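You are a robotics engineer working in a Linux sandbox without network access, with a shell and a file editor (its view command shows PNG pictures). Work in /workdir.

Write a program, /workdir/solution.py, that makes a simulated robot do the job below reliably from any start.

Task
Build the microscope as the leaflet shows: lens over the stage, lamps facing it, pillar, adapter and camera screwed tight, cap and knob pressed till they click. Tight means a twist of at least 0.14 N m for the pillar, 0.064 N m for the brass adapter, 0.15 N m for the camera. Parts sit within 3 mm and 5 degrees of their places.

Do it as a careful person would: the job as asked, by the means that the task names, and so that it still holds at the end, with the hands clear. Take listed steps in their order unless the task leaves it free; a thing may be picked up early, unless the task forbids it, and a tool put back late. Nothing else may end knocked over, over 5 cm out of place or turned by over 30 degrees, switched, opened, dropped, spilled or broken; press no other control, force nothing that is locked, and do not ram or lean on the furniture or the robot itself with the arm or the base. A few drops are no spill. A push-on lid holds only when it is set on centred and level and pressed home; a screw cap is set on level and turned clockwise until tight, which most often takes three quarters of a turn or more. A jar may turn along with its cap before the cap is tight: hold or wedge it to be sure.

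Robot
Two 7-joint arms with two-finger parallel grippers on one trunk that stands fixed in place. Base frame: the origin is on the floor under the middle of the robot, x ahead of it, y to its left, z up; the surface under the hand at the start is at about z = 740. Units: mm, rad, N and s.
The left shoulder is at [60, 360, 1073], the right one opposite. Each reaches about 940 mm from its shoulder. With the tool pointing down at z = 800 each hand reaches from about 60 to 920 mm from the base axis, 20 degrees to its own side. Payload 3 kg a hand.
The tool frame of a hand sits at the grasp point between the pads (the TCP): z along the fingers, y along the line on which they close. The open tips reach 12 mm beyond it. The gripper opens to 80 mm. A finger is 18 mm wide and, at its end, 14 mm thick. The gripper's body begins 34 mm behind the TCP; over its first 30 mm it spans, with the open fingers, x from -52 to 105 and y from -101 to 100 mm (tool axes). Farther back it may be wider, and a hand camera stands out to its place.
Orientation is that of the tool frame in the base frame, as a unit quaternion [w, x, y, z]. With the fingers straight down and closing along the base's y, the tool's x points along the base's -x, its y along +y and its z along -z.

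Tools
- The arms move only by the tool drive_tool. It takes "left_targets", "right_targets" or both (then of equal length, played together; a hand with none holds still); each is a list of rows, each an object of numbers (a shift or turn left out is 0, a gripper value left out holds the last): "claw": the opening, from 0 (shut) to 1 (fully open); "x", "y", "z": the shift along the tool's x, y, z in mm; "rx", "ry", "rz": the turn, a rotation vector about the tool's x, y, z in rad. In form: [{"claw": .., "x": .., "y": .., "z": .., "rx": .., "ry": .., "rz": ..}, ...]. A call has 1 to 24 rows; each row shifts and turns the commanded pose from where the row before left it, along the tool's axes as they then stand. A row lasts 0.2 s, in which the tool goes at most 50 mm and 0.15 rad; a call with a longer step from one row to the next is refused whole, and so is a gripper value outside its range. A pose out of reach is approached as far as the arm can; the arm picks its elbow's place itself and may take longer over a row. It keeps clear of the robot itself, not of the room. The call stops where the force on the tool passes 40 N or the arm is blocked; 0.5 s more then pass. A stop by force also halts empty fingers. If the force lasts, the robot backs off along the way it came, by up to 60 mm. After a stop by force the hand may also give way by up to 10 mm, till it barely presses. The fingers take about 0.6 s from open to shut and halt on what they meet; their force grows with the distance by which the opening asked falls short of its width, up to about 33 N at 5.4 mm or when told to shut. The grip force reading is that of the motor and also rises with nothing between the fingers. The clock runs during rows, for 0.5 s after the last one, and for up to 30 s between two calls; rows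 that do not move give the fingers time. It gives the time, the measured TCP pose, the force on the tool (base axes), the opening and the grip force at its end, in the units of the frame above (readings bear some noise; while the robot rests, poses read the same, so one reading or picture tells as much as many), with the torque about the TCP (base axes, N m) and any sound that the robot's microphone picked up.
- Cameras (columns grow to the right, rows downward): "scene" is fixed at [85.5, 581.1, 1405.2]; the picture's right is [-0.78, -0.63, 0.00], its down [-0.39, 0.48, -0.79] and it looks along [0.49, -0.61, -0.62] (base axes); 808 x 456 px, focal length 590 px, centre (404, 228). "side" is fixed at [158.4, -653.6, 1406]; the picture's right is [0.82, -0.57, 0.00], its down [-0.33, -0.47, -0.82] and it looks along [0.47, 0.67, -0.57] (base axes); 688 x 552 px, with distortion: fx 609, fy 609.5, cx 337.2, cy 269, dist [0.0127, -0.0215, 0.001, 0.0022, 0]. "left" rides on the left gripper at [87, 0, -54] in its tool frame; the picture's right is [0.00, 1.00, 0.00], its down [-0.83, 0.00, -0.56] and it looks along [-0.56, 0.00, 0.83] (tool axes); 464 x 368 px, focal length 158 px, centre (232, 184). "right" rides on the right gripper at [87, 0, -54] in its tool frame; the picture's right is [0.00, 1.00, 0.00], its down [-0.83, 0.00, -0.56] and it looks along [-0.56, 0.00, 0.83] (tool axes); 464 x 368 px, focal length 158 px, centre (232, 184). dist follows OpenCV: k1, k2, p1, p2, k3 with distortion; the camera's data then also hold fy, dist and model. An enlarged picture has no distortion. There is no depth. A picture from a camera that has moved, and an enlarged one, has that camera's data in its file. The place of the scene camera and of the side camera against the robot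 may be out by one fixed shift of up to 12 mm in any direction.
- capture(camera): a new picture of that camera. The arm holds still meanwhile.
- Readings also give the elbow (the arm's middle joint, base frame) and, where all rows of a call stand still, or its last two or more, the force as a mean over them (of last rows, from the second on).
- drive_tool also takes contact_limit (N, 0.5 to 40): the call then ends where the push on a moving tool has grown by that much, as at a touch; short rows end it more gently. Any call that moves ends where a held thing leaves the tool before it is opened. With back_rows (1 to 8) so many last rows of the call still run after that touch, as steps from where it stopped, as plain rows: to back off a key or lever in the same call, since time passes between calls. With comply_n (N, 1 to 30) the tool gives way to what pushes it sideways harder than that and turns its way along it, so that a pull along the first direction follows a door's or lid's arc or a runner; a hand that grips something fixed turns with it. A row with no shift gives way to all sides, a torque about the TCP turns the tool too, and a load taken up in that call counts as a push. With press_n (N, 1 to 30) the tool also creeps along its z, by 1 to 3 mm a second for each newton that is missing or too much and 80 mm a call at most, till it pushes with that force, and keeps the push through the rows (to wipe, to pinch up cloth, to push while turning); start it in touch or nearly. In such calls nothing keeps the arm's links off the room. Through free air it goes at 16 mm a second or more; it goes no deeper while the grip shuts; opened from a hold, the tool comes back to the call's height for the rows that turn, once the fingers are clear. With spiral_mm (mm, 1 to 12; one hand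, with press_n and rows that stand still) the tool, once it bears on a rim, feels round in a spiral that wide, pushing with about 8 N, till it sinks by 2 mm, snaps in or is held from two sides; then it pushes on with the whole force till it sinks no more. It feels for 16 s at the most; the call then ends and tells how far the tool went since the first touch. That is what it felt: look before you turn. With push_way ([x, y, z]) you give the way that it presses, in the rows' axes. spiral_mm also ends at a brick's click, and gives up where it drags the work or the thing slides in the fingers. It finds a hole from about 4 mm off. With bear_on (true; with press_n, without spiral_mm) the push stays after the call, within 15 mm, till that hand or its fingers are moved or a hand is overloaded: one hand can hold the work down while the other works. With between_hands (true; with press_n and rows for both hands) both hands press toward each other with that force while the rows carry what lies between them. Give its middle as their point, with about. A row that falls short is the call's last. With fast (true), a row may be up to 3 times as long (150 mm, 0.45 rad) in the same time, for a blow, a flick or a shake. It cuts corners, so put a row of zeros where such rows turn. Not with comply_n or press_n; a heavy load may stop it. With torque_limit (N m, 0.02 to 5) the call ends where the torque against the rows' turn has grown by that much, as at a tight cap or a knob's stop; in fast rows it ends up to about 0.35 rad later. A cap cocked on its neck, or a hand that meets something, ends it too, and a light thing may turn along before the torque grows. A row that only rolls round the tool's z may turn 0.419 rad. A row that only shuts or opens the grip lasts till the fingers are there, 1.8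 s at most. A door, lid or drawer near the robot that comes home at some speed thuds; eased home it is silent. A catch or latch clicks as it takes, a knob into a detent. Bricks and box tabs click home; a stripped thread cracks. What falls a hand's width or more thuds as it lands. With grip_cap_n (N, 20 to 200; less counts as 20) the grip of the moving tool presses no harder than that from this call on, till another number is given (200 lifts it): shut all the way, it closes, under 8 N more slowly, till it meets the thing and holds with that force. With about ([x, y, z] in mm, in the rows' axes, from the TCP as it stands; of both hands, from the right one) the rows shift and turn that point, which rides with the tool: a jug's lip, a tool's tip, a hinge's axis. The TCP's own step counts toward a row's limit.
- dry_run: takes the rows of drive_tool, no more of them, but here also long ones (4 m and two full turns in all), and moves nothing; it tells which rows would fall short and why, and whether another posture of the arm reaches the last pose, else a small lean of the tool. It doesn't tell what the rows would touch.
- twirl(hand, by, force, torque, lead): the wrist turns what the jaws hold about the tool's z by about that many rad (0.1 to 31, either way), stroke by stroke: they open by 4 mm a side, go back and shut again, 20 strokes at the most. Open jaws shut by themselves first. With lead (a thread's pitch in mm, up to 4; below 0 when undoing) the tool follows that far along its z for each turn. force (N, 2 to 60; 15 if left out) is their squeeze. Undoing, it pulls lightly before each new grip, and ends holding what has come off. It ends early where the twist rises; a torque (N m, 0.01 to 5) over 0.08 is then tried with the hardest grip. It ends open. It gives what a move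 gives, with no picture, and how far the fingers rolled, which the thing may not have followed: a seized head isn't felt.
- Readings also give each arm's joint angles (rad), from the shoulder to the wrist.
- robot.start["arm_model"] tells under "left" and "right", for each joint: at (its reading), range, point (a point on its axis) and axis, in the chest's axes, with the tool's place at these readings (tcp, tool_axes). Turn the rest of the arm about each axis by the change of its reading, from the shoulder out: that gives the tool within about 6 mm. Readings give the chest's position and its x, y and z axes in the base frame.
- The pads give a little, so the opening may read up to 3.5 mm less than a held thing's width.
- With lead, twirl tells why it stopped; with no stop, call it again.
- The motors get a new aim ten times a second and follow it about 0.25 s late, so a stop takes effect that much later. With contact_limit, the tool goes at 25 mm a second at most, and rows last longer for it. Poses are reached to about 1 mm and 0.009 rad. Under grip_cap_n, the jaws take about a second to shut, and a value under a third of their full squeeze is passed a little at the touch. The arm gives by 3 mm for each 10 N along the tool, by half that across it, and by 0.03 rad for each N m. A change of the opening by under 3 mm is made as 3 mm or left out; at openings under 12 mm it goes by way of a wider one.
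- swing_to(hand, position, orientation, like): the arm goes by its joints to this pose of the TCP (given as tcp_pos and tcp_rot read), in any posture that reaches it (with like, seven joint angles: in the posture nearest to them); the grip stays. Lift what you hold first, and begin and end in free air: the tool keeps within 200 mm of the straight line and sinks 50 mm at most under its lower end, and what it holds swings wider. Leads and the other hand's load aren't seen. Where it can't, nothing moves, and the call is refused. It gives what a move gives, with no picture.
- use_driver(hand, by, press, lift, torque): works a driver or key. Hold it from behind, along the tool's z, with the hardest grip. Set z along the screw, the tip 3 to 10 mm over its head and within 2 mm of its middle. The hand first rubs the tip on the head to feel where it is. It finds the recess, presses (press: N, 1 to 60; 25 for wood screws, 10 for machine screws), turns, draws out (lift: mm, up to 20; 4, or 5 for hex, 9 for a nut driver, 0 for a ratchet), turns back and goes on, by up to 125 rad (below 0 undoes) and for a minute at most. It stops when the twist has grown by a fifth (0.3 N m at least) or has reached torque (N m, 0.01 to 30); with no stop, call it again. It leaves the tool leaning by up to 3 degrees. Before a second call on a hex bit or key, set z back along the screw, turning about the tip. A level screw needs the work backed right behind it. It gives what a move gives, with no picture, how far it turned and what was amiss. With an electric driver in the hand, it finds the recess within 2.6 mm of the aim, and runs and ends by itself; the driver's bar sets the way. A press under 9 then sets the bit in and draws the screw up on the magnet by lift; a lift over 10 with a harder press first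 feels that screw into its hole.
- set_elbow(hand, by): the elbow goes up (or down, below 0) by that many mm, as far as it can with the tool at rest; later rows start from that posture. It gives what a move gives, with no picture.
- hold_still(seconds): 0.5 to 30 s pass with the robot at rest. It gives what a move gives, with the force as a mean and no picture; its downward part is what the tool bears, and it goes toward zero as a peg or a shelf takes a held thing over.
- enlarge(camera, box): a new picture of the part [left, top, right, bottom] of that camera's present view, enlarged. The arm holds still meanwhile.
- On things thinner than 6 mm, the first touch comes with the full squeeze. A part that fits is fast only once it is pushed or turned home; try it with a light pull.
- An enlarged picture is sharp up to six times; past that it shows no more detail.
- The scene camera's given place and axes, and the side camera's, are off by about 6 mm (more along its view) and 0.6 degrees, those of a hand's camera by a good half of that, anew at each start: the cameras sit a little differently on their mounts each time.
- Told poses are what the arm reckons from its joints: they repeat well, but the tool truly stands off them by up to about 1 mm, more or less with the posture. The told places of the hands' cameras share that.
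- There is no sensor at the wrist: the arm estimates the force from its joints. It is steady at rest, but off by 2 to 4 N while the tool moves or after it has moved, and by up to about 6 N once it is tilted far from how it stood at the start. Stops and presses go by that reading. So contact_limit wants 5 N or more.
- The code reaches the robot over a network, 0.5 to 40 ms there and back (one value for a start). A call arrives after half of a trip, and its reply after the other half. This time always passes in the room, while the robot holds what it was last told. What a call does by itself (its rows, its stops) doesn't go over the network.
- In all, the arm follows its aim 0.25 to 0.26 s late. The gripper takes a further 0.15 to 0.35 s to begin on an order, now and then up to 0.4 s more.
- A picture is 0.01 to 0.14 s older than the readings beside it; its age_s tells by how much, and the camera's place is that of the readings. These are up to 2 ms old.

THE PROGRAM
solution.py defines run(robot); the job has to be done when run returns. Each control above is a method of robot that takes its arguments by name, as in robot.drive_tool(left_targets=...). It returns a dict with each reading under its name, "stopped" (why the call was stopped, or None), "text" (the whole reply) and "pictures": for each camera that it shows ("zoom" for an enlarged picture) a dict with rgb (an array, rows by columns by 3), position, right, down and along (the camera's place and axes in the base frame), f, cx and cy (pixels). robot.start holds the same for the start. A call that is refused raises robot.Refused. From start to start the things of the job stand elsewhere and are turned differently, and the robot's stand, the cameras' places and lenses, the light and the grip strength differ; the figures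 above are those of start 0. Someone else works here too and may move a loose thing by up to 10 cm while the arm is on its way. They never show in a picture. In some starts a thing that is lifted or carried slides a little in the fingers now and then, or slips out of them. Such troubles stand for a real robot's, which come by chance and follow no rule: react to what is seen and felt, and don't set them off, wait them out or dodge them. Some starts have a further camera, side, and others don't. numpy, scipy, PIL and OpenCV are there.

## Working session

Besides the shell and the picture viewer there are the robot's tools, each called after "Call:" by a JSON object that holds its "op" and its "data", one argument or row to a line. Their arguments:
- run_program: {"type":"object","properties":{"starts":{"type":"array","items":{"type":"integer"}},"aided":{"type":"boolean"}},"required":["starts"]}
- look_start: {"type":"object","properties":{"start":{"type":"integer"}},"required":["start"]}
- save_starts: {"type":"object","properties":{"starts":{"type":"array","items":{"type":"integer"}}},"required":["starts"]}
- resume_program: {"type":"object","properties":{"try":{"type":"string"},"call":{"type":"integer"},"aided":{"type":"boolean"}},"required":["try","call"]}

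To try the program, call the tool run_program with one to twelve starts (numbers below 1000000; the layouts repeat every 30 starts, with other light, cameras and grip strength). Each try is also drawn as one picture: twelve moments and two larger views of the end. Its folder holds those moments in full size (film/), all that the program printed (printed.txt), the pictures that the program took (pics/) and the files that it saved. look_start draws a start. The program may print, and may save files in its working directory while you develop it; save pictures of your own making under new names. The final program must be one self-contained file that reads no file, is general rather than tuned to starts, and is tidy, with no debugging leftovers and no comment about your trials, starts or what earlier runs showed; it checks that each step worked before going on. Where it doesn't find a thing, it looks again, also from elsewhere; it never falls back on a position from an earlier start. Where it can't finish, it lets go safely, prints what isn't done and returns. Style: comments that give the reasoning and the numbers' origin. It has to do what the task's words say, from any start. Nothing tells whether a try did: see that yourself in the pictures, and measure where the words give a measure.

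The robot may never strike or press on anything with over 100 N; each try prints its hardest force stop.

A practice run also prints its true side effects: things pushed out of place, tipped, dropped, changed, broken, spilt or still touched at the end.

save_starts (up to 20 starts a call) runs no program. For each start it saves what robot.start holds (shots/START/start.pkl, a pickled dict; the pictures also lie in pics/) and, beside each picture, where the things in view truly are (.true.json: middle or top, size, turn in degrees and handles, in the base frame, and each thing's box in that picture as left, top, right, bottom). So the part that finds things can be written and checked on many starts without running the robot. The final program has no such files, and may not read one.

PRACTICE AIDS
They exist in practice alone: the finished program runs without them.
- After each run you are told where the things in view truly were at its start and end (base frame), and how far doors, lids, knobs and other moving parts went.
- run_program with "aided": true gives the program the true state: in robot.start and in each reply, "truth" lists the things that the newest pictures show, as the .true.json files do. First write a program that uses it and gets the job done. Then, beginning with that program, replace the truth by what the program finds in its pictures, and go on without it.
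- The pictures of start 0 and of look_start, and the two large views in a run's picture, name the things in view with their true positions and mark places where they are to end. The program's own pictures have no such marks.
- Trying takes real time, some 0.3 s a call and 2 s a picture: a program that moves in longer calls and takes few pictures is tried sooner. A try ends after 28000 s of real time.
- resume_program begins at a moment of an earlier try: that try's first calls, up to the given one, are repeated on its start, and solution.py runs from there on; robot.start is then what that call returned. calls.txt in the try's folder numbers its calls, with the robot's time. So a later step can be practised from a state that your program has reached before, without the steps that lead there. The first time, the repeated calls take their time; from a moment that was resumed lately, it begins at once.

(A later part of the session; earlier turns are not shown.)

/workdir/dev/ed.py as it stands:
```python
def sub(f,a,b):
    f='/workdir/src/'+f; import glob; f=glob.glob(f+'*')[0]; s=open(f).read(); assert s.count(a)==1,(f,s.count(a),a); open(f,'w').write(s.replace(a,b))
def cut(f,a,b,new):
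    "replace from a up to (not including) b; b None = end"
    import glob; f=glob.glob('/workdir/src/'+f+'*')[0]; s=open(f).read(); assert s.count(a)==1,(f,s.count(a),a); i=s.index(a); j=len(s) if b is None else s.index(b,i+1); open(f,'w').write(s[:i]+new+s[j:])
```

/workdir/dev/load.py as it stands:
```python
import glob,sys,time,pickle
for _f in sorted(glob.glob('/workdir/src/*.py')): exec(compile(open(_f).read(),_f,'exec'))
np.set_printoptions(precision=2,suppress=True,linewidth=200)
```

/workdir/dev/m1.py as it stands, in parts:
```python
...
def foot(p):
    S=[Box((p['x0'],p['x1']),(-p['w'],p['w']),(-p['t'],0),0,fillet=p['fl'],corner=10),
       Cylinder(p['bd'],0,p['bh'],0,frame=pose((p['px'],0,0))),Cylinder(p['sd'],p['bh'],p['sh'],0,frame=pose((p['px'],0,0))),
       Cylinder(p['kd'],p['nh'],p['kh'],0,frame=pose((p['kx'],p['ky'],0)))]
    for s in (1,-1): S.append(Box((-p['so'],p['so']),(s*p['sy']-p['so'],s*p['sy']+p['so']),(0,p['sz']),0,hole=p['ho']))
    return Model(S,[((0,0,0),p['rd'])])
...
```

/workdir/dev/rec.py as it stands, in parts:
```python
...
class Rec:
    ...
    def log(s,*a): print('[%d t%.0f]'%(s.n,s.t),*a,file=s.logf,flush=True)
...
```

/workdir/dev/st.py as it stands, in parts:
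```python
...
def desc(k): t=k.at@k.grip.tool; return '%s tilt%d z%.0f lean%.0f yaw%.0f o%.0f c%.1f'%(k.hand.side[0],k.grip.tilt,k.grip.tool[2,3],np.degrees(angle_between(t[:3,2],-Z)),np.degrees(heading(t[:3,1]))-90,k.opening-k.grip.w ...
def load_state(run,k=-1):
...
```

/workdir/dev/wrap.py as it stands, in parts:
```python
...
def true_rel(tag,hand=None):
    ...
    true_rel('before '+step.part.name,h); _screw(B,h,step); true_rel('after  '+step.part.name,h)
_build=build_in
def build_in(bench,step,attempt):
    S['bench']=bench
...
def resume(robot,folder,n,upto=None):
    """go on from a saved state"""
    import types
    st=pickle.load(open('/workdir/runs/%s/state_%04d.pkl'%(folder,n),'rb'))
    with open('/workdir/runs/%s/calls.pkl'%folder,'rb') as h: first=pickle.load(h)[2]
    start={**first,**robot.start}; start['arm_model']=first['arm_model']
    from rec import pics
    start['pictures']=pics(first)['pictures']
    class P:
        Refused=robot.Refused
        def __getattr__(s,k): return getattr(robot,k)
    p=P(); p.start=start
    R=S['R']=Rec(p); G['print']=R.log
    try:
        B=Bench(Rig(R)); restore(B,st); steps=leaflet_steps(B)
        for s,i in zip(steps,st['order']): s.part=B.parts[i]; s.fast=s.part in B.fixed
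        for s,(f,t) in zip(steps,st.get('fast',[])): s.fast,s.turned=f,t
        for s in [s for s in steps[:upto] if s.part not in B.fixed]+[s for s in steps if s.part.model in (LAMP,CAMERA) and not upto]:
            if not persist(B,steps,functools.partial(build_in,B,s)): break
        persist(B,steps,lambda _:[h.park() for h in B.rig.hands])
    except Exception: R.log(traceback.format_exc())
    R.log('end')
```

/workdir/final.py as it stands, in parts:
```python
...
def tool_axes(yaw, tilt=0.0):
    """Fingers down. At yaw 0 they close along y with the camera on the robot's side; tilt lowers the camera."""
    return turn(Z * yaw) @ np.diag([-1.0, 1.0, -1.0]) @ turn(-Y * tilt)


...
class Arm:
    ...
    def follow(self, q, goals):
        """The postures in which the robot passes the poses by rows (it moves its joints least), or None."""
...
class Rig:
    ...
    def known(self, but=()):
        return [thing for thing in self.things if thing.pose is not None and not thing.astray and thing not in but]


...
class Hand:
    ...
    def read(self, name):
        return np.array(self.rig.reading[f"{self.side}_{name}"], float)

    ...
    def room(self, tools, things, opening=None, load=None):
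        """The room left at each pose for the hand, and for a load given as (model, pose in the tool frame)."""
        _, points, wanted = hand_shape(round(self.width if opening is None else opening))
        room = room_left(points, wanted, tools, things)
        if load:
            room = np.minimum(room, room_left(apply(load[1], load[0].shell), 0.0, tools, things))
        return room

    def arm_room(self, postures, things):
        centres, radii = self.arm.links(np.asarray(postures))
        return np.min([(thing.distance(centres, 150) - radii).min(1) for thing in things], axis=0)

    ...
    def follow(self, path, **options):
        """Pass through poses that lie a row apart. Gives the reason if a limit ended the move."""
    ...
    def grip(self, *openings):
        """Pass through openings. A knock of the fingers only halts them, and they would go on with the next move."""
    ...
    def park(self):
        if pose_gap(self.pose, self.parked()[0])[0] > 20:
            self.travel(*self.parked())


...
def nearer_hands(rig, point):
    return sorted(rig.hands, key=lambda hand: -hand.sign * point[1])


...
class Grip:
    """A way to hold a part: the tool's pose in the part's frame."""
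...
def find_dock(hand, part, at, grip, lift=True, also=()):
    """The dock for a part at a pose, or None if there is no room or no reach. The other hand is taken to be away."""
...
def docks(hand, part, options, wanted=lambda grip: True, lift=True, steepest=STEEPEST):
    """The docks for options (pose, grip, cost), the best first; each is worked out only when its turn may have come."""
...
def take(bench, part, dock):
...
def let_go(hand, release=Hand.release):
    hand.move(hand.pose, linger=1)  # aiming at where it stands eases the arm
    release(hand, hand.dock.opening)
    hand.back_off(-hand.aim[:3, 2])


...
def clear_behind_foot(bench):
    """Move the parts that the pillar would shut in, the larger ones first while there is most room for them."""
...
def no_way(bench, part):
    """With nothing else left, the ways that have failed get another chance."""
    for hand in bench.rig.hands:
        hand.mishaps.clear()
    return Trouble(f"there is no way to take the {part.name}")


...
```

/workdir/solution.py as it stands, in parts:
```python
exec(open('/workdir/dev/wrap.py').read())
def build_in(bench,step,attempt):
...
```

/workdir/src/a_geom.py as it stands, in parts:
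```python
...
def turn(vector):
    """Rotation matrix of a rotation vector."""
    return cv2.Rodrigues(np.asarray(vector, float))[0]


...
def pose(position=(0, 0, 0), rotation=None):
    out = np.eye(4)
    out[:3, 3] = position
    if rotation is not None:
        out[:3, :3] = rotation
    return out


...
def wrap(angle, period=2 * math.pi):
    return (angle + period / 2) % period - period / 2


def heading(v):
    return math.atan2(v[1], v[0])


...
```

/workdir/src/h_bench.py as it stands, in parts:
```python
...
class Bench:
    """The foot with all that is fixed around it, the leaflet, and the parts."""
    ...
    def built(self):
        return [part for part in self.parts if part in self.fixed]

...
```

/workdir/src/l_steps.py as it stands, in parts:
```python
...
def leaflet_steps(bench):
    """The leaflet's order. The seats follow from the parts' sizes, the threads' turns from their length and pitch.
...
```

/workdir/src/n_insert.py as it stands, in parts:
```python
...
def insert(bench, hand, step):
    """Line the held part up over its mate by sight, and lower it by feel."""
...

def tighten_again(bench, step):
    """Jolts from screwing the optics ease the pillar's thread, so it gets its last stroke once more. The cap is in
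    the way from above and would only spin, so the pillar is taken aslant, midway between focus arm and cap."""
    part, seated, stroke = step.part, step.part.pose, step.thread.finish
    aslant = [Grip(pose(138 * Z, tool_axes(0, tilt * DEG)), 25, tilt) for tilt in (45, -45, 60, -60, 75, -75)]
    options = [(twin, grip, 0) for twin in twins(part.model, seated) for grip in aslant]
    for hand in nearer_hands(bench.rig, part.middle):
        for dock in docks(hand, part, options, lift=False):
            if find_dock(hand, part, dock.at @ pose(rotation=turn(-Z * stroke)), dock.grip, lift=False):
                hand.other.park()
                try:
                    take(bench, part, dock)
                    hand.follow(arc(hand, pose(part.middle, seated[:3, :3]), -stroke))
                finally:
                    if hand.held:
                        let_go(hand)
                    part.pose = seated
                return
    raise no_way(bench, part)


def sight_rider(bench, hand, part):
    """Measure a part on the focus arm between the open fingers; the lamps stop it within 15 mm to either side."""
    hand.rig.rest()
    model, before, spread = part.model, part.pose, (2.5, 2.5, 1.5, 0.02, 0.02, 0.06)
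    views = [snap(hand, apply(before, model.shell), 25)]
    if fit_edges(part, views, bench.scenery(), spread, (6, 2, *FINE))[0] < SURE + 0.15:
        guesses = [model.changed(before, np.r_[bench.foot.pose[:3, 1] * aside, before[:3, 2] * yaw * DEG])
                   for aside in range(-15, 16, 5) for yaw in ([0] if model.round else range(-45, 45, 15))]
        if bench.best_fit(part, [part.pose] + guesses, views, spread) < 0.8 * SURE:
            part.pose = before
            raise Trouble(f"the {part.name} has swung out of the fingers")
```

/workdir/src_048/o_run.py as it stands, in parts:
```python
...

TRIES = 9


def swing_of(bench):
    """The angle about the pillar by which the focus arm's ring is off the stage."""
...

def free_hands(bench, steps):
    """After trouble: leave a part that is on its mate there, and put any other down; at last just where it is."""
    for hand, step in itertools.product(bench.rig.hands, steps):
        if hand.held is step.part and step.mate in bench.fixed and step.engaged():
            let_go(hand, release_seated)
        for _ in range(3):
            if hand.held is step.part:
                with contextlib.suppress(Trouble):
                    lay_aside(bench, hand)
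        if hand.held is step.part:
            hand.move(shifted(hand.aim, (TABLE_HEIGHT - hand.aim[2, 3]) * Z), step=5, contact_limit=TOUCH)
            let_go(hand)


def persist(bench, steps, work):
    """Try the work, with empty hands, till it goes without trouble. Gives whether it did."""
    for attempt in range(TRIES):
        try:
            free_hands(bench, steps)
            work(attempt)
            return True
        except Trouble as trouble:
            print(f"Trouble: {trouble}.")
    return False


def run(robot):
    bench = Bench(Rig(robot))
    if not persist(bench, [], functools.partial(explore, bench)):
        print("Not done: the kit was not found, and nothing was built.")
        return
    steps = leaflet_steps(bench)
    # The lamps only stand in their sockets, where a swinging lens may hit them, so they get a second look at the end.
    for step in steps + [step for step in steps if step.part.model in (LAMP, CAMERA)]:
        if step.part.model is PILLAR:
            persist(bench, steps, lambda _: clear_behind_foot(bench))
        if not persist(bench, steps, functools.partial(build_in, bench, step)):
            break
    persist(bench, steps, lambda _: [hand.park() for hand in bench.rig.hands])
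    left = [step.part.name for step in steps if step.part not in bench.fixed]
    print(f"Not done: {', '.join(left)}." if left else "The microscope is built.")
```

```bash
cd /workdir && cat src/k_handle.py
```

```text
# ----------------------------------------------------------------------------
# Taking, putting down and handing over
# ----------------------------------------------------------------------------

TOUCH = 8.0  # N; the force reading is off by up to 4 N while the arm moves
HAND_BREADTH = 125.0  # how far the hand and its camera reach out from the fingers, with room to spare
GIVE = 0.4   # mm by which arm, pads and microscope give for each newton of push


def glance(bench, hand, part, shift, twist):
    """Measure anew, from where the hand stands, a part that may be off by that much. Gives whether it was there."""
    hand.rig.rest()
    view, before = snap(hand, apply(part.pose, part.model.shell), 20), part.pose
    share, _ = fit_edges(part, [view], bench.scenery(), np.repeat([shift, twist], 3), (2 * shift + 1, 2, *FINE))
    if share < 0.8 * SURE:
        part.pose = before
    return share >= 0.8 * SURE


def approach(bench, part, dock):
    """Bring the fingers to the part, after a last look: it may have been moved while the arm was on its way."""
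    hand = dock.hand
    hand.back_off()
    hand.grip(dock.opening)
    hand.mishaps.append(dock.at @ dock.grip.tool)  # till it has gone well
    hand.travel(*dock.empty)
    if not glance(bench, hand, part, 1.2, min(0.02, 0.6 / part.model.radius)):
        raise Trouble(f"the {part.name} is not where it was")
    if hand.other.held is part:
        hand.other.hold = inverse(hand.other.pose) @ part.pose
    tool = part.pose @ dock.grip.tool
    hand.move(shifted(dock.empty[0], (tool - dock.at @ dock.grip.tool)[:3, 3]))
    hand.move(tool, contact_limit=TOUCH)
    if pose_gap(hand.pose, tool)[0] > 3:
        if not hand.other.held:  # another part may have been moved here
            search_bench(bench, but=part)
        raise Trouble(f"the fingers met something on their way to the {part.name}")


def take(bench, part, dock):
    hand, giver = dock.hand, dock.hand.other
    part.pose = dock.at
    if giver.held is part:
        giver.hold = inverse(giver.pose) @ part.pose
    approach(bench, part, dock)
    # The closing pads draw the part to their middle.
    hold = inverse(hand.pose) @ part.pose
    hold[1, 3] -= apply(hold, dock.grip.tool[:3, 3])[1]
    hand.shut_on(dock.grip.width)
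    if not -4.5 < hand.width - dock.grip.width < 2:  # the pads give by up to 3.5 mm
        hand.grip(dock.opening)
        raise Trouble(f"the fingers closed on something other than the {part.name}")
    hand.held, hand.hold, hand.dock, giver.held = part, hold, dock, None
    hand.mishaps.pop()


def lift_clear(hand):
    hand.move(shifted(hand.aim, 10 * Z), step=5)
    hand.move(shifted(hand.aim, (hand.dock.loaded[0][2, 3] - hand.aim[2, 3]) * Z), step=25)


def check_hold(bench, hand):
    """Measure how the part lies in the fingers. Gives whether it has slid so far that the grip is another one.

    Between the pads it is freest to slide along them and to pivot about the closing line."""
    part, tool, dock = hand.held, hand.pose, hand.dock
    model, expected = part.model, part.pose
    lever = part.middle - tool[:3, 3]
    shifts = [np.r_[axis * size, 0, 0, 0] for axis, size in zip(tool[:3, :3].T, (2, 1, 2))]
    turns = [np.r_[np.cross(axis, lever), axis] * size for axis, size in zip(tool[:3, :3].T, (0.02, 0.05, 0.02))]
    spread = np.transpose(shifts + turns)
    hand.rig.rest()
    views = [snap(hand, apply(expected, model.shell), 20)]
    share, _ = fit_edges(part, views, bench.scenery(), spread, (4, 2.5, *FINE))
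    if share < SURE + 0.2:
        guesses = [tool @ pose(slide, turn(Y * angle * DEG)) @ hand.hold
                   for angle in range(-72, 73, 8) for slide in (0 * Z, 7 * Z, 7 * X, -7 * X)]
        views.append(snap(hand, apply(expected, model.shell), 20 + 0.5 * model.radius))
        share = bench.best_fit(part, [part.pose] + guesses, views, spread)
    if share < (0.8 if model.alike_poses(part.pose, expected, 3, 0.06) else 1.05) * SURE:
        part.pose = expected
        raise Trouble(f"it doesn't show how the {part.name} lies in the fingers")
    hand.hold = inverse(tool) @ part.pose
    if model.alike_poses(hand.hold, inverse(dock.grip.tool), 3.5, 0.06):
        return False
    builds = dock.grip.builds and model.twist(hand.hold[:3, :3], dock.grip.tool[:3, :3].T) < 15 * DEG
    dock.grip = Grip(inverse(hand.hold), dock.grip.width, builds=builds)
    return True


def carry(hand, options, preferred=lambda dock: True):
    """Bring the held part over the best of the options for a dock, a preferred one if it is among the first."""
    hand.other.park()
    found, again = itertools.tee(docks(hand, hand.held, options))
    dock = next(filter(preferred, itertools.islice(found, 60)), None) or next(again, None)
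    if not dock:
        raise Trouble(f"there is no way to put the {hand.held.name} in its place")
    hand.dock = dock
    hand.mishaps.append(dock.at @ dock.grip.tool)
    hand.travel(*dock.loaded)
    hand.mishaps.pop()
    return dock


def push(hand, axis, force):
    """Press against the axis by position; press_n would leave the robot's aim at a depth that it doesn't tell.
    The arm bends aside under the push and would shove the foot, so its aim gives way to that, by 0.3 mm a newton."""
    hand.move(hand.aim, linger=2)
    unloaded, start, across = hand.read("mean force"), hand.pose, np.eye(3) - np.outer(axis, axis)
    for _ in range(6):
        felt = hand.read("mean force") - unloaded
        missing, aside = force - felt @ axis, across @ (0.3 * felt - (hand.pose - start)[:3, 3])
        if missing < 3 and np.linalg.norm(aside) < 1.2:
            break
        hand.move(shifted(hand.aim, 0.8 * aside - axis * GIVE * np.clip(missing, 0, 12)), linger=3)


def release_seated(hand, opening):
    """Open the fingers on a part that is on its mate. A lens that is free to rock in its ring as they open may
    kick, which undoes the threads, so the optics are pressed flat on the ring till then."""
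    eased, rocks = hand.aim, hand.held and hand.held.model in OPTICS
    if rocks:
        with contextlib.suppress(Bump):
            push(hand, -eased[:3, 2], 1.5 * TOUCH)
    hand.release(opening)
    if rocks:
        hand.move(eased)


def let_go(hand, release=Hand.release):
    hand.move(hand.pose, linger=1)  # aiming at where it stands eases the arm
    release(hand, hand.dock.opening)
    hand.back_off(-hand.aim[:3, 2])


def put_down(hand, spots):
    """Rest the held part at one of the (pose, cost), if it can be so that it is easy to take up again, and feel for
    the ground. If it has slid in, so that the fingertips would come down first, it is let go a little higher."""
    def handy(dock):
        return any(next(pick_ups(either, part, dock.at, lambda grip: grip.stands or passed and not grip.lengthwise,
                                 steepest=STEEP if passed else STEEPEST), None) for either in (hand, hand.other))

    part, passed = hand.held, hand.held.model is LAMP  # a lamp is turned upright by passing it to the other hand
    dock = carry(hand, [(shifted(at, 6 * high * Z), hand.dock.grip, cost + 2 * high)
                        for at, cost in spots for high in (0, 1)], handy)
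    tool = dock.at @ inverse(hand.hold)
    if not hand.move(shifted(tool, 8 * Z), step=5, contact_limit=TOUCH):
        hand.move(shifted(tool, -7 * Z), step=2, contact_limit=0.75 * TOUCH)
    let_go(hand)


def free_spots(bench, part, down=-Z):
    """Places on the bare board for the part with that side down, near and roomy ones first. Each is a list of the
    poses, 30 degrees apart about the upright, in which it is clear of other things."""
    model, board, step, most = part.model, WORK_BOARD.solids[0], 3, 40
    grid = np.dstack(np.meshgrid(*[np.arange(-half, half, step) for half in board.half[:2]], board.half[2:]))
    grid = apply(board.frame, grid)
    ground = apply(bench.board.pose, grid)
    # Lifted a little, points tell where something is nearer to them than the board is.
    free = np.min([thing.distance(ground + 7 * Z, 10) for thing in bench.rig.known(but=[part])], axis=0) > 6
    gaps = np.minimum(step * cv2.distanceTransform(free.astype(np.uint8), cv2.DIST_L2, 3), most)
    reach, poses, rooms = math.ceil(model.radius / step) + 2, [], []
    for yaw in range(0, 360, 30):
        attitude = turn(Z * yaw * DEG) @ shortest_turn(down, -Z)
        shell = (model.shell - model.middle) @ attitude.T
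        outline = cv2.convexHull(np.round(shell[:, :2] / step).astype(np.int32) + reach)
        shadow = cv2.dilate(cv2.fillConvexPoly(np.zeros((2 * reach + 1,) * 2, np.uint8), outline, 1), None)
        rooms.append(cv2.erode(gaps, shadow, borderType=cv2.BORDER_CONSTANT, borderValue=0)[::6, ::6].ravel())
        poses.append(pose(-attitude @ model.middle - shell[:, 2].min() * Z, attitude))
    grid, ground, rooms = grid[::6, ::6].reshape(-1, 3), ground[::6, ::6].reshape(-1, 3), np.transpose(rooms)
    costs = (np.linalg.norm(ground - part.middle, axis=1) + 6 * (most - rooms.max(1))
             + 100 * ((grid[:, 0] > 60) & (np.abs(grid[:, 1]) < 180)))  # beside the pillar the hand has little room
    return [[bench.board.pose @ shifted(poses[k], grid[i]) for k in np.argsort(-rooms[i], kind="stable")
             if rooms[i, k] > max(2, rooms[i].max() - 12)]
            for i in np.argsort(costs) if rooms[i].max() > 2 and not bench.behind_foot(ground[i])]


def gap_between(thing, model, at):
    return thing.distance(apply(at, model.shell), 2 * HAND_BREADTH).min()


def lay_aside(bench, hand, clear_of=()):
    """Put the held part down in a free place: upright if it stands, else on a side, else as it hangs from fingers
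    that point down. It goes a hand's breadth from the things whose way it is in; the tall pillar also from the foot."""
    part, spots = hand.held, []
    sides = [Y, -Y, -X] if part.model is LAMP else [-Z] if part.model is FOCUS_ARM else [-Z, X, -X]
    clear_of = [*clear_of, bench.foot] if part.model is PILLAR else clear_of
    hand.back_off()
    for rank, down in enumerate(sides + [hand.hold[2, :3]]):
        free = [spot for spot in free_spots(bench, part, down)
                if all(gap_between(thing, part.model, spot[0]) > HAND_BREADTH + 10 for thing in clear_of)]
        for i, spot in enumerate(free[:16] + free[16::8]):
            cost = 1.5 * min(rank, 1) + 3 * (rank == len(sides)) + 0.05 * i
            spots += [(at, cost + hand.rig.random.uniform(0, 0.4)) for at in spot]  # so that a second try differs
    put_down(hand, spots)


def drag_ways(bench, part):
    """Directions all round and along the leaflet, each with a twist; sliding, a part turns easily. A round part on
    its side would roll from under the fingers, unless it goes straight along its axis."""
    axis, along = part.pose[:3, 2], bench.leaflet.pose[:3, 1]
    if part.model.round and abs(axis[2]) < 0.5:
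        return [(unit(axis * (sign, sign, 0)), 0) for sign in (1, -1)]
    twists = [0] if part.model.round else [0, 0.6, -0.6]
    return [(way, twist) for twist in twists for way in (along, -along, *circle(12))]


def find_drag(bench, part):
    """A dock for the fingertips on top of a part that lies too close to others to be gripped, and the shortest level
    motion after which it could be. As dragging is rough, the motion goes a little farther."""
    model, at, things = part.model, part.pose, bench.rig.known(but=[part])
    shell = apply(at, model.shell)
    offs = np.linalg.norm((shell - part.middle)[:, :2], axis=1)
    top = np.append(part.middle[:2], shell[offs < offs.min() + 12, 2].max() + 5)
    presses = [(at, Grip(inverse(at) @ pose(top, tool_axes(yaw * DEG, tilt * DEG)) @ pose(-TIP * Z), 0), abs(tilt) / 5)
               for yaw in range(-90, 91, 15) for tilt in (0, 15, -15, 30)]
    presses = [dock for hand in nearer_hands(bench.rig, top) for dock in docks(hand, part, presses, lift=False)]
    for length, (way, twist) in itertools.product((8, 20, 40, 65, 100, 135, 170, 210, 260), drag_ways(bench, part)):
        def motion(share):
            return pose(top + share * (length + 15) * way, turn(share * twist * Z)) @ pose(-top)

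        path = np.array([motion(share) @ at for share in np.linspace(0, 1, 12 + length // 10)])
        room = room_left(model.shell + 3 * at[2, :3], 0.0, path, things)  # lifted, so that the ground doesn't count
        x, y, _ = apply(inverse(bench.table.pose) @ motion(1), top)
        on_table = min(x - TABLE.low[0], TABLE.high[1] - y) > model.radius
        if room.min() < min(room[0], 1.5) - 1.5 or not on_table or not presses or abs(twist) > length / 60:
            continue
        enough = motion(length / (length + 15)) @ at
        if any(next(pick_ups(hand, part, enough, steepest=STEEP), None) for hand in bench.rig.hands):
            for dock in presses:
                hand, tools = dock.hand, path @ dock.grip.tool
                postures = hand.arm.follow(dock.posture, tools) if hand.room(tools, things, 0).min() > 1 else None
                if postures is not None and hand.arm_room(postures, things).min() > 1:
                    return dock, motion(1)
    return None


def drag(bench, part, dock, motion):
    """The pads grip better than the board does, so a part that they press on slides along with them."""
    hand, dock.opening = dock.hand, 0
    hand.other.park()
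    approach(bench, part, dock)
    hand.move(shifted(hand.aim, -10 * Z), step=2, contact_limit=0.75 * TOUCH)
    hand.move(shifted(hand.aim, -GIVE * TOUCH * Z))
    under = inverse(hand.pose) @ part.pose
    hand.move(motion @ hand.aim, step=3, contact_limit=3 * TOUCH)
    hand.aim, part.pose = hand.pose, hand.pose @ under
    hand.back_off()
    hand.grip(FULL_OPENING)


def fits_beside(grip, other):
    """Whether two hands can hold a part with these grips, and open."""
    shapes = [hand_shape(round(g.width + 10)) for g in (grip, other)]
    between = inverse(grip.tool) @ other.tool
    return all((model.distance(apply(t, points)) - wanted).min() > 3
               for (model, _, _), (_, points, wanted), t in zip(shapes, shapes[::-1], (between, inverse(between))))


def find_meeting(bench, giver, part, grip, other):
    """Docks for both hands at a part in the air. The tools form a V, low over the board in case the part falls."""
    taker, things = giver.other, bench.rig.known(but=[part])
    across = unit(grip.tool[:3, 2] - other.tool[:3, 2])
    down = unit(grip.tool[:3, 2] + other.tool[:3, 2] - 0.01 * np.cross(across, np.cross(across, grip.tool[:3, 0])))
    level = (np.column_stack([giver.sign * X, -giver.sign * Y, -Z]) @ np.array([np.cross(across, down), across, down]))
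    options = np.array(list(itertools.product((-70, 10), (-200, -100, 0, 100), (130, 190, 250, 310),
                                              (0, -0.3, 0.3), (0, -0.5, -1.0, 0.4), (0, -0.4, 0.4))))
    places = apply(bench.board.pose, options[:, :3])
    costs = options[:, 2] / 150 + np.abs(places[:, 1]) / 200 + np.abs(options[:, 3:]).sum(1) * 0.6
    order = np.argsort(costs)[:500]
    rotations = Rotation.from_rotvec(options[order, 3:]).as_matrix() @ level
    ats = np.array(list(map(pose, places[order], rotations))) @ pose(-part.model.middle)
    found = []
    for batch in np.array_split(np.arange(len(ats)), 5):
        for hand, g in ((taker, other), (giver, grip)):
            room = hand.room(ats[batch] @ g.tool, things, g.width + 14, (part.model, inverse(g.tool)))
            batch = batch[room >= FREE_AIR + 3]
            postures = dict(zip(batch, hand.arm.solve(ats[batch] @ g.tool)))
            batch = batch[[bool(postures[i]) for i in batch]]
        for i in batch:
            at = ats[i]
            taking = find_dock(taker, part, at, other, False, giver.body(at @ grip.tool, postures[i][0], grip.width))
            giving = taking and find_dock(giver, part, at, grip, False,
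                                          taker.body(at @ other.tool, taking.posture, other.width))
            if giving:
                strain = giver.arm.strain(giving.posture) + taker.arm.strain(taking.posture)
                found.append((costs[order[i]] + strain, giving, taking))
            if len(found) == 6:
                break
        if found:
            return min(found, key=lambda entry: entry[0])[1:]
    return None


def hand_over(bench, giving, taking):
    giver, part = giving.hand, giving.hand.held
    giver.travel(giving.at @ giving.grip.tool, giving.posture)
    if check_hold(bench, giver):
        raise Trouble(f"the {part.name} has slid in the fingers")
    giver.move(giving.at @ inverse(giver.hold))
    take(bench, part, taking)
    giver.release(giving.opening)
    giver.move(shifted(giver.aim, (giving.empty[0] - giving.at @ giving.grip.tool)[:3, 3]), step=20)
    giver.park()
```

```bash
cd /workdir && for d in runs/052_*; do echo $d $(grep -c 'passed its limit' $d/log.txt); grep 'TRUE \(after\|end\)' $d/log.txt | cut -c1-110; done; cat dev/st.py | head -40; cat dev/ed.py
```

```text
runs/052_start175 2
[525 t716] TRUE after  pillar pil 77 ada 36 cam -26 foot -90.0
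[1143 t1557] TRUE after  adapter pil 77 ada 84 cam 127 foot -90.0
[1429 t1930] TRUE after  camera pil 80 ada 83 cam 119 foot -90.0
[1499 t2011] TRUE end pil nan ada 83 cam 119 foot None
runs/052_start253 0
[521 t798] TRUE after  pillar pil 80 ada 135 cam 75 foot -90.0
[990 t1422] TRUE after  adapter pil 81 ada 134 cam -142 foot -90.0
[1297 t1818] TRUE after  camera pil 82 ada 134 cam -164 foot -90.0
[1429 t1988] TRUE end pil nan ada 134 cam -164 foot None
runs/052_start256 3
[541 t766] TRUE after  pillar pil 80 ada 178 cam 50 foot -90.0
[1024 t1414] TRUE after  adapter pil 81 ada 129 cam -113 foot -90.0
[1328 t1812] TRUE after  camera pil 81 ada 130 cam -120 foot -90.0
[1400 t1898] TRUE end pil nan ada 129 cam -119 foot None
runs/052_start257 1
[495 t672] TRUE after  pillar pil 80 ada 107 cam 147 foot -90.0
[998 t1321] TRUE after  adapter pil 90 ada 147 cam -80 foot -90.0
[1283 t1697] TRUE after  camera pil 90 ada 140 cam 5 foot -90.0
[1415 t1866] TRUE end pil nan ada 141 cam 4 foot None
runs/052_start260 4
[573 t811] TRUE after  pillar pil 80 ada -112 cam -21 foot -90.0
[1072 t1459] TRUE after  adapter pil 81 ada -61 cam 39 foot -90.0
[1355 t1828] TRUE after  camera pil 82 ada -61 cam 96 foot -90.0
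[1422 t1911] TRUE end pil nan ada -61 cam 96 foot None
runs/052_start266 0
[611 t872] TRUE after  pillar pil 77 ada 102 cam -23 foot -90.0
[1096 t1552] TRUE after  adapter pil 78 ada 147 cam 91 foot -90.0
[1380 t1924] TRUE after  camera pil 82 ada 147 cam 157 foot -90.0
[1454 t2008] TRUE end pil nan ada 147 cam 157 foot None
runs/052_start270 0
[559 t791] TRUE after  pillar pil 70 ada 59 cam 47 foot -90.0
[1063 t1454] TRUE after  adapter pil 70 ada 104 cam -68 foot -90.0
[1337 t1817] TRUE after  camera pil 70 ada 103 cam -97 foot -90.0
[1408 t1906] TRUE end pil nan ada 103 cam -97 foot None
runs/052_start91 1
[552 t788] TRUE after  pillar pil 73 ada 46 cam -139 foot -90.0
[1055 t1447] TRUE after  adapter pil 74 ada 122 cam -23 foot -90.0
[1338 t1831] TRUE after  camera pil 74 ada 121 cam -102 foot -90.0
[1408 t1915] TRUE end pil nan ada 122 cam -102 foot None
"""offline: rebuild a bench from a saved state.  rig,B,steps=load_state('030_start32',k)"""
import sys; sys.path.insert(0,'/workdir/dev'); exec(open('/workdir/dev/load.py').read())
from rec import *
from mont import mont
import collections
def desc(k): t=k.at@k.grip.tool; return '%s tilt%d z%.0f lean%.0f yaw%.0f o%.0f c%.1f'%(k.hand.side[0],k.grip.tilt,k.grip.tool[2,3],np.degrees(angle_between(t[:3,2],-Z)),np.degrees(heading(t[:3,1]))-90,k.opening-k.grip.width,k.cost)
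def load_state(run,k=-1):
    d=glob.glob('/workdir/runs/'+run)[0]; fs=sorted(glob.glob(d+'/state_*.pkl')); f=fs[k] if abs(k)<50 else [x for x in fs if int(x[-8:-4])<=k][-1]; st=pickle.load(open(f,'rb'))
    with open(d+'/calls.pkl','rb') as h: rig=Rig(Fake(pickle.load(h)[2]))
    B=Bench(rig)
    for t,(n,p,m,a,fx) in zip(B.fixed[:4]+B.parts,st['things']):
        t.pose,t.margin,t.astray=p,m,a
        if fx and t not in B.fixed: B.fixed.append(t)
    for h,(m,c,l,w) in zip(rig.hands,st['hands']): h.mount,h.cast=m,c
    steps=leaflet_steps(B)
    for s,i in zip(steps,st['order']): s.part=B.parts[i]
    return rig,B,steps
def views(run,rig,lo,hi):
    C=[c for c in calls(glob.glob('/workdir/runs/'+run)[0])[1:] if 'refused' not in c[2]]; out=[]
    for n,(name,a,r) in enumerate(C[:hi],1):
        rig.reading.update(r)
        if n>=lo and name in('enlarge','capture'):
            v=View(list(pics(r)['pictures'].values())[0],rig.hands[a['camera']=='right']); v.n=n; out.append(v)
    return out
def overlay(v,things,scenery=(),gamma=0.7,col=(255,0,255),im=None):
    if im is None: im=np.ascontiguousarray((255*(v.rgb/255.)**gamma).astype('u1'))
    for t in things:
        for q in v.project(v.edges_near(t,list(scenery),1)[0])[0]: cv2.circle(im,(int(q[0]*16),int(q[1]*16)),12,col,-1,cv2.LINE_AA,4)
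    return im
def why(hand,part,at,grip,lift=True):
    tool=at@grip.tool; things=hand.rig.known(but=[part]); o=min(80,grip.width+8)
    for tag,w in(('room',o),('shut',grip.width)):
        r={t.name:hand.room([tool],[t],w)[0] for t in things}; n=min(r,key=r.get)
        if r[n]<LEAST_ROOM: return '%s %s %.1f'%(tag,n.replace(' ','_'),r[n])
    qs=hand.arm.solve([tool])[0]
    if not qs: return 'ik'
    r={t.name:hand.arm_room(qs[:1],[t])[0] for t in things}; n=min(r,key=r.get)
    if r[n]<0: return 'arm %s %.0f'%(n,r[n])
    wp=things+[Thing('',part.model,at)]
    if not(hand.way_out(tool,qs[0],-tool[:3,2],wp,o) or hand.way_out(tool,qs[0],Z,wp,o)): return 'empty'
def sub(f,a,b):
    f='/workdir/src/'+f; import glob; f=glob.glob(f+'*')[0]; s=open(f).read(); assert s.count(a)==1,(f,s.count(a),a); open(f,'w').write(s.replace(a,b))
def cut(f,a,b,new):
    "replace from a up to (not including) b; b None = end"
    import glob; f=glob.glob('/workdir/src/'+f+'*')[0]; s=open(f).read(); assert s.count(a)==1,(f,s.count(a),a); i=s.index(a); j=len(s) if b is None else s.index(b,i+1); open(f,'w').write(s[:i]+new+s[j:])
```

```bash
cd /workdir && cat src/m_fetch.py
```

```text
# ----------------------------------------------------------------------------
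# Getting a part into a grip from which it can be built in
# ----------------------------------------------------------------------------

def pick_up(bench, part, dock):
    dock.hand.other.park()
    take(bench, part, dock)
    lift_clear(dock.hand)
    check_hold(bench, dock.hand)
    return dock.hand


def with_either_hand(bench, part, way):
    """The first plan that the way gives for a hand, the nearer hand first."""
    return next(filter(None, map(way, nearer_hands(bench.rig, part.middle))), None)


def any_pick_up(bench, part):
    return with_either_hand(bench, part, lambda hand: next(pick_ups(hand, part, part.pose, steepest=60 * DEG), None))


def neighbours(bench, part):
    """The loose parts within a hand's breadth of it, the nearest first."""
    gaps = {other: gap_between(part, other.model, other.pose) for other in bench.loose(but=[part])}
    return sorted((other for other, gap in gaps.items() if gap < HAND_BREADTH), key=gaps.get)


def in_the_way(bench, part):
    """The neighbours without any one of which the part could be picked up."""
    for other in neighbours(bench, part):
        other.astray = True
        freed, other.astray = any_pick_up(bench, part), False
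        if freed:
            yield other


def remove_one(bench, part, others):
    """Lay the first of the others that can be picked up well away from the part. Gives whether there was one."""
    for other in others:
        locate(bench, other)
        if dock := any_pick_up(bench, other):
            lay_aside(bench, pick_up(bench, other, dock), clear_of=[part])
            return True
    return False


def make_room(bench, part):
    """Lift the part to a freer place; else a neighbour that is in the way; else drag the part; else at least thin
    out its neighbours. Gives whether there was anything to do."""
    if dock := any_pick_up(bench, part):
        lay_aside(bench, pick_up(bench, part, dock))
    elif not remove_one(bench, part, in_the_way(bench, part)):
        if plan := find_drag(bench, part):
            drag(bench, part, *plan)
        else:
            return remove_one(bench, part, neighbours(bench, part))
    return True


def clear_behind_foot(bench):
    """Move the parts that the pillar would shut in, the larger ones first while there is most room for them."""
    for part in sorted(bench.parts, key=lambda p: -p.model.radius):
        if part in bench.fixed or part.model is PILLAR:
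            continue
        if part.pose is None or bench.behind_foot(part.middle):
            locate(bench, part)
            if bench.behind_foot(part.middle) and make_room(bench, part):
                locate(bench, part)


def fetch(bench, step):
    """Take the part with a grip from which it can be built in: at once if it lies well, else after standing it
    upright on the board, else by passing it to the other hand, if need be after making room for one of these.
    Gives the hand that has it."""
    part, model = step.part, step.part.model

    @functools.lru_cache(maxsize=None)
    def builds(hand, grip):
        return grip.builds and any(find_dock(hand, part, at, grip) for at, _, _ in step.places(grip)
                                   if (at @ grip.tool)[2, 2] < -math.cos(STEEPEST))

    def at_once(hand, at):
        return next(pick_ups(hand, part, at, functools.partial(builds, hand)), None)

    def by_standing(hand):
        def handy(spot):  # those of its poses from which either hand can go on
            good = [at for at in spot[:1 if model.round else None] if at_once(hand, at) or at_once(hand.other, at)]
            return spot if good and model.round else good

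        spots = filter(None, map(handy, free_spots(bench, part)[:40]))
        picks = pick_ups(hand, part, part.pose, lambda grip: grip.stands)
        picks = list({dock.grip: dock for dock in list(itertools.islice(picks, 8))[::-1]}.values())[::-1]
        for spot in itertools.islice(spots, 8 if picks else 0):
            for dock in picks:
                if next(docks(hand, part, [(at, dock.grip, 0) for at in spot]), None):
                    return dock, [(at, 0) for at in spot]

    @functools.lru_cache(maxsize=None)
    def partners(hand, tilt, grip):
        """The best grips for the other hand to take over with, tilted that far at most."""
        if grip.lengthwise:
            return []
        spins = [pose(rotation=turn(Z * yaw * DEG)) for yaw in (range(0, 360, 90) if step.free else [0])]
        owns = sorted((own for own in grips(model) if own.builds and abs(own.tilt) <= tilt),
                      key=lambda own: own.cost + abs(own.tilt) / 60)
        found = ((spin, own) for own in owns for spin in spins
                 if fits_beside(grip, Grip(spin @ own.tool, own.width)) and builds(hand.other, own))
        return list(itertools.islice(found, 3))

    def by_passing(tilt, hand):
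        picks = pick_ups(hand, part, part.pose, functools.partial(partners, hand, tilt), steepest=STEEP)
        for dock in itertools.islice(picks, 5):
            for spin, own in partners(hand, tilt, dock.grip):
                if meeting := find_meeting(bench, hand, part, dock.grip, Grip(spin @ own.tool, own.width)):
                    meeting[1].at, meeting[1].grip = meeting[1].at @ spin, own
                    return dock, meeting

    first, seat = functools.partial(with_either_hand, bench, part), Thing("seat", model, step.seat)
    for _ in range(6):
        builds.cache_clear()  # things have moved since the last round
        partners.cache_clear()
        if not first(lambda hand: any(builds(hand, grip) for grip in grips(model))):
            if not remove_one(bench, seat, neighbours(bench, seat)):
                break
        elif dock := first(lambda hand: at_once(hand, part.pose)):
            return pick_up(bench, part, dock)
        elif model is not LAMP and (plan := first(by_standing)):  # a lamp would have to balance on its plug
            put_down(pick_up(bench, part, plan[0]), plan[1])
        elif plan := first(functools.partial(by_passing, 0)) or first(functools.partial(by_passing, 90)):
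            hand = pick_up(bench, part, plan[0])
            hand_over(bench, *plan[1])
            return hand.other
        elif not make_room(bench, part):
            break
        locate(bench, part)
    raise no_way(bench, part)


def no_way(bench, part):
    """With nothing else left, the ways that have failed get another chance."""
    for hand in bench.rig.hands:
        hand.mishaps.clear()
    return Trouble(f"there is no way to take the {part.name}")


def regrip(bench, step):
    """Take a part that is on its mate already, to press or turn it home; if it can be, with a grip that gets there."""
    part = step.part
    for anyhow, hand in itertools.product((False, True), nearer_hands(bench.rig, part.middle)):
        for dock in pick_ups(hand, part, part.pose, lambda grip: grip.builds, lift=False):
            if anyhow or find_dock(hand, part, step.seat_near(dock.at), dock.grip, lift=False):
                hand.other.park()
                take(bench, part, dock)
                return hand
    raise no_way(bench, part)
```

```bash
cd /workdir && cp -r src src_052 && python3 - <<'EOF'
exec(open('dev/ed.py').read())
cut('n_','def tighten_again','def sight_rider','')
sub('o_','''def free_hands(bench, steps):''','''def tighten_again(bench, step):
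    """Jolts from screwing the optics may ease the pillar's thread, so it gets its last stroke once more. The cap is in
    the way from above and would only spin, so the pillar is taken aslant, midway between focus arm and cap."""
    part, seated, stroke = step.part, step.part.pose, step.thread.finish
    aslant = [Grip(pose(138 * Z, tool_axes(0, -tilt * DEG)), 25) for tilt in (60, 68, 75, 79)]
    options = [(seated @ pose(rotation=turn(Z * yaw * DEG)), grip, 0) for yaw in range(0, 360, 5) for grip in aslant]
    for hand in nearer_hands(bench.rig, part.middle):
        for dock in docks(hand, part, options, lift=False):
            if find_dock(hand, part, dock.at @ pose(rotation=turn(-Z * stroke)), dock.grip, lift=False):
                hand.other.park()
                try:
                    take(bench, part, dock)
                    hand.follow(arc(hand, pose(part.middle, seated[:3, :3]), -stroke))
                finally:
                    if hand.held:
                        let_go(hand)
                    part.pose = seated
                return
    raise no_way(bench, part)


def free_hands(bench, steps):''')
cut('o_','def run(robot):',None,'''def build(bench, steps):
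    """All steps in their order, up to the first that can't be done. The lamps only stand in their sockets, where a
    swinging lens may hit them, so they get a second look at the end, and so does the camera's place over the stage."""
    pillar = next(step for step in steps if step.part.model is PILLAR)
    for step in steps:
        if step is pillar:
            persist(bench, steps, lambda _: clear_behind_foot(bench))
        if not persist(bench, steps, functools.partial(build_in, bench, step)):
            return
    persist(bench, steps, lambda _: tighten_again(bench, pillar), tries=3)
    for step in steps:
        if step.part.model in (LAMP, CAMERA):
            persist(bench, steps, functools.partial(build_in, bench, step))


def run(robot):
    bench = Bench(Rig(robot))
    if not persist(bench, [], functools.partial(explore, bench)):
        print("Not done: the kit was not found, and nothing was built.")
        return
    steps = leaflet_steps(bench)
    build(bench, steps)
    persist(bench, steps, lambda _: [hand.park() for hand in bench.rig.hands])
    left = [step.part.name for step in steps if step.part not in bench.fixed]
    print(f"Not done: {', '.join(left)}." if left else "The microscope is built.")
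''')
sub('o_','''TRIES = 9


''','')
sub('o_','def persist(bench, steps, work):','def persist(bench, steps, work, tries=9):')
sub('o_','for attempt in range(TRIES):','for attempt in range(tries):')
EOF
grep -n TRIES src/*.py; head -12 src/o_run.py
cat > dev/again.py <<'EOF'
import sys,glob,time; sys.path.insert(0,'/workdir/dev')
exec(open('/workdir/dev/st.py').read())
seen=set()
for d in sorted(glob.glob('/workdir/runs/04[4-8]_*')+glob.glob('/workdir/runs/052*'),reverse=True):
    lay=int(d.split('start')[1])%30
    if lay in seen or 'is built' not in open(d+'/log.txt').read(): continue
    seen.add(lay); n=int(sorted(glob.glob(d+'/state_*'))[-1][-8:-4])
    r=load_state(d.split('/')[-1],n); B=r[1]
    part=[p for p in B.parts if p.model is PILLAR][0]; t=time.time(); out=[]; seated=part.pose
    aslant = [Grip(pose(138 * Z, tool_axes(0, -tilt * DEG)), 25, -tilt) for tilt in (60, 68, 75, 79)]
    options = [(seated @ pose(rotation=turn(Z * yaw * DEG)), grip, 0) for yaw in range(0, 360, 5) for grip in aslant]
    for hand in nearer_hands(B.rig, part.middle):
        k=next((k for k in docks(hand, part, options, lift=False) if find_dock(hand, part, k.at @ pose(rotation=turn(-Z * 18*DEG)), k.grip, lift=False)),None)
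        if k:
            tools=[k.at@pose(rotation=turn(-Z*s*DEG))@k.grip.tool for s in (0,6,12,18)]; things=B.rig.known(but=[part]); q=hand.arm.follow(k.posture,tools)
            out=[desc(k),'hd%.0f'%np.degrees(heading(tools[0][:3,2])),hand.room(tools,things,k.opening).round(),None if q is None else hand.arm_room(q,things).round()]; break
    print(lay,B.foot.pose[:2,3].round(),*out,'%.0fs'%(time.time()-t),flush=True)
EOF
OMP_NUM_THREADS=1 python3 dev/again.py
```

```text
# ----------------------------------------------------------------------------
# The job
# ----------------------------------------------------------------------------

def swing_of(bench):
    """The angle about the pillar by which the focus arm's ring is off the stage."""
    ring = apply(inverse(bench.foot.pose) @ bench.focus_arm.pose, (-PILLAR_X, 0, RING_TOP))
    return math.atan2(-ring[1], PILLAR_X - ring[0])


def carry_riders(bench, motion):
    """Follow a motion of the focus arm with all that is built on it."""
1 [534.  85.] l tilt-75 z138 lean75 yaw55 o14 c0.1 hd-125 [10. 10. 10.  6.] [16. 16. 16. 16.] 2s
0 [581. -13.] r tilt-75 z138 lean75 yaw-50 o14 c0.1 hd130 [10. 10. 10. 10.] [15. 15. 15. 15.] 1s
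26 [582.  34.] l tilt-75 z138 lean75 yaw65 o14 c0.1 hd-115 [10. 10. 10. 10.] [16. 16. 16. 16.] 2s
20 [584.  85.] l tilt-75 z138 lean75 yaw60 o14 c0.1 hd-120 [10. 10. 10.  3.] [16. 16. 16. 16.] 2s
17 [585.  37.] l tilt-75 z138 lean75 yaw65 o14 c0.1 hd-115 [10. 10. 10. 10.] [16. 16. 16. 16.] 2s
16 [582.  36.] l tilt-75 z138 lean75 yaw65 o14 c0.1 hd-115 [9. 9. 9. 9.] [15. 15. 15. 15.] 2s
13 [581.  35.] l tilt-75 z138 lean75 yaw65 o14 c0.1 hd-115 [10. 10. 10. 10.] [16. 16. 16. 16.] 2s
25 [634. -15.] r tilt-75 z138 lean75 yaw-65 o14 c0.1 hd115 [10. 10. 10. 10.] [16. 16. 16. 16.] 2s
23 [585. -15.] r tilt-75 z138 lean75 yaw-55 o14 c0.1 hd125 [10. 10. 10. 10.] [16. 16. 16. 16.] 2s
19 [586. -65.] r tilt-75 z138 lean75 yaw-50 o14 c0.1 hd130 [10. 10. 10. 10.] [16. 16. 16. 16.] 1s
15 [483.  35.] l tilt-75 z138 lean75 yaw60 o14 c0.0 hd-120 [10. 10. 10. 10.] [16. 16. 16. 16.] 2s
14 [583. -15.] r tilt-75 z138 lean75 yaw-50 o14 c0.1 hd130 [10. 10. 10. 10.] [16. 16. 16. 16.] 1s
11 [634. -14.] r tilt-75 z138 lean75 yaw-65 o14 c0.1 hd115 [10. 10. 10.  7.] [16. 16. 16. 16.] 1s
28 [534.  83.] l tilt-75 z138 lean75 yaw65 o14 c0.1 hd-115 [10. 10. 10.  8.] [16. 16. 16. 16.] 2s
29 [584.  35.] l tilt-75 z138 lean75 yaw65 o14 c0.1 hd-115 [10. 10. 10. 10.] [16. 16. 16. 16.] 2s
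27 [631. -16.] r tilt-75 z138 lean75 yaw-65 o14 c0.1 hd115 [10. 10. 10. 11.] [16. 16. 16. 16.] 1s
24 [635. -67.] r tilt-75 z138 lean75 yaw-65 o14 c0.1 hd115 [10. 10. 10.  9.] [16. 16. 16. 16.] 1s
22 [531.  86.] l tilt-75 z138 lean75 yaw60 o14 c0.1 hd-120 [10. 10. 10.  5.] [16. 16. 16. 16.] 2s
21 [584.  85.] l tilt-75 z138 lean75 yaw60 o14 c0.1 hd-120 [10. 10. 10. 10.] [16. 16. 16. 16.] 1s
18 [483. -13.] r tilt-75 z138 lean75 yaw-45 o14 c0.1 hd135 [10. 10. 10. 10.] [16. 16. 16. 16.] 2s
8 [531. 135.] l tilt-75 z138 lean75 yaw50 o14 c0.1 hd-130 [10. 10. 10. 10.] [16. 16. 16. 16.] 2s
7 [633. -16.] r tilt-75 z138 lean75 yaw-65 o14 c0.1 hd114 [10. 10. 10.  6.] [16. 16. 16. 16.] 1s
4 [534. -16.] r tilt-75 z138 lean75 yaw-40 o14 c0.1 hd140 [10. 10. 10. 10.] [16. 16. 16. 16.] 1s
12 [633. -15.] r tilt-75 z138 lean75 yaw-65 o14 c0.1 hd115 [10. 10. 10.  9.] [15. 15. 15. 16.] 1s
10 [585. -66.] r tilt-75 z138 lean75 yaw-50 o14 c0.1 hd130 [10. 10. 10. 10.] [16. 16. 16. 16.] 1s
9 [584. -16.] r tilt-75 z138 lean75 yaw-55 o14 c0.1 hd125 [10. 10. 10. 10.] [16. 16. 16. 16.] 1s
6 [584. -65.] r tilt-75 z138 lean75 yaw-55 o14 c0.1 hd125 [11. 11. 11. 11.] [16. 16. 16. 16.] 1s
5 [481.  86.] l tilt-75 z138 lean75 yaw60 o14 c0.0 hd-120 [10. 10. 10.  6.] [16. 16. 16. 16.] 2s
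3 [686. 136.] l tilt-68 z138 lean68 yaw85 o14 c1.6 hd-95 [2. 6. 6. 6.] [12. 12. 12. 12.] 2s
2 [482.  86.] l tilt-75 z138 lean75 yaw45 o14 c0.0 hd-135 [10. 10. 10.  6.] [16. 16. 16. 16.] 3s
```

```bash
cd /workdir && grep -n '=====' runs/052_start257/log.txt | tail -6 && python3 - <<'EOF'
s=open('dev/wrap.py').read()
a=s.index("        for s in [s for s in steps[:upto]"); b=s.index("        persist(B,steps,lambda _:[h.park()")
s=s[:a]+"""        for s in [s for s in steps[:upto] if s.part not in B.fixed]:
            if not persist(B,steps,functools.partial(build_in,B,s)): break
        if not upto:
            persist(B,steps,lambda _:tighten_again(B,steps[4]),tries=3)
            for s in steps:
                if s.part.model in (LAMP,CAMERA): persist(B,steps,functools.partial(build_in,B,s))
"""+s[b:]
s=s.replace("_build=build_in\n","""_again=tighten_again
def tighten_again(B,step):
    S['R'].log('===== again'); true_rel('before again'); _again(B,step); true_rel('after  again')
_build=build_in
""")
s=s.replace("    R.log('end')\n","    true_rel('end'); R.log('end')\n")
open('dev/wrap.py','w').write(s)
EOF
tail -12 dev/wrap.py
```

```text
139:[711 t946] ===== adapter cpu105
195:[1024 t1352] ===== camera cpu117
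248:[1311 t1730] ===== camera cpu127
263:[1370 t1812] ===== lamp cpu138
266:[1379 t1822] ===== lamp cpu138
269:[1391 t1837] ===== camera cpu139
        for s,i in zip(steps,st['order']): s.part=B.parts[i]; s.fast=s.part in B.fixed
        for s,(f,t) in zip(steps,st.get('fast',[])): s.fast,s.turned=f,t
        for s in [s for s in steps[:upto] if s.part not in B.fixed]:
            if not persist(B,steps,functools.partial(build_in,B,s)): break
        if not upto:
            persist(B,steps,lambda _:tighten_again(B,steps[4]),tries=3)
            for s in steps:
                if s.part.model in (LAMP,CAMERA): persist(B,steps,functools.partial(build_in,B,s))
        persist(B,steps,lambda _:[h.park() for h in B.rig.hands])
    except Exception: R.log(traceback.format_exc())
    true_rel('end'); R.log('end')
```

```bash
cd /workdir && cat > solution.py <<'EOF'
exec(open('/workdir/dev/wrap.py').read())
def run(robot): resume(robot,'052_start257',1370)
EOF
```

```text
(no output)
```

Call:
{"op": "resume_program", "data": {
  "try": "052_start257",
  "call": 1370,
  "aided": true
}}

```text
start 257: the program ran to its end; ended at 1968 s after 123 calls; force stops 1, the hardest at 40 N; side effects: none; picture: runs/055_start257/film.png
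truly, at the start (base frame, mm): stage disc middle [493.0, 175.0, 761.0], turned -90.0 degrees; lamp middle [419.0, -85.0, 751.0], turned -77.0 degrees; lamp middle [751.0, -166.0, 770.0], turned 96.0 degrees; height sleeve middle [653.0, 227.0, 783.0], turned -63.0 degrees; focus arm middle [627.0, 306.0, 765.0], turned -85.0 degrees; zoom lens middle [460.0, 40.0, 784.0], turned 157.0 degrees; dimmer knob middle [527.0, 299.0, 756.0], turned 148.0 degrees; pillar middle [693.0, 165.0, 837.0], turned -90.0 degrees; pillar cap middle [719.0, -295.0, 747.0], turned 70.0 degrees; brass adapter middle [673.0, -182.0, 766.0], turned -96.0 degrees; camera middle [613.0, -99.0, 771.0], turned 51.0 degrees; microscope foot middle [608.0, 35.0, 764.0], turned -90.0 degrees; microscope work board middle [593.0, 35.0, 751.0], turned -90.0 degrees; white charging lead middle [717.0, -360.0, 742.0]; small flat plug middle [816.0, -334.0, 744.0], turned -90.0 degrees; wide plug middle [817.0, -386.0, 744.0], turned -90.0 degrees
truly, at the end (base frame, mm): stage disc middle [584.0, 36.0, 765.0], turned -152.0 degrees; lamp middle [584.0, 88.0, 796.0], turned -90.0 degrees; lamp middle [584.0, -16.0, 796.0], turned 90.0 degrees; height sleeve middle [674.0, 36.0, 803.0], turned -136.0 degrees; focus arm middle [626.0, 36.0, 854.0], turned -90.0 degrees; zoom lens middle [585.0, 36.0, 833.0], turned -147.0 degrees; dimmer knob middle [537.0, 90.0, 775.0], turned -55.0 degrees; pillar middle [674.0, 36.0, 857.0], turned -10.0 degrees; pillar cap middle [674.0, 36.0, 945.0], turned -17.0 degrees; brass adapter middle [584.0, 36.0, 882.0], turned -6.0 degrees; camera middle [582.0, 36.0, 917.0], turned -1.0 degrees
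```

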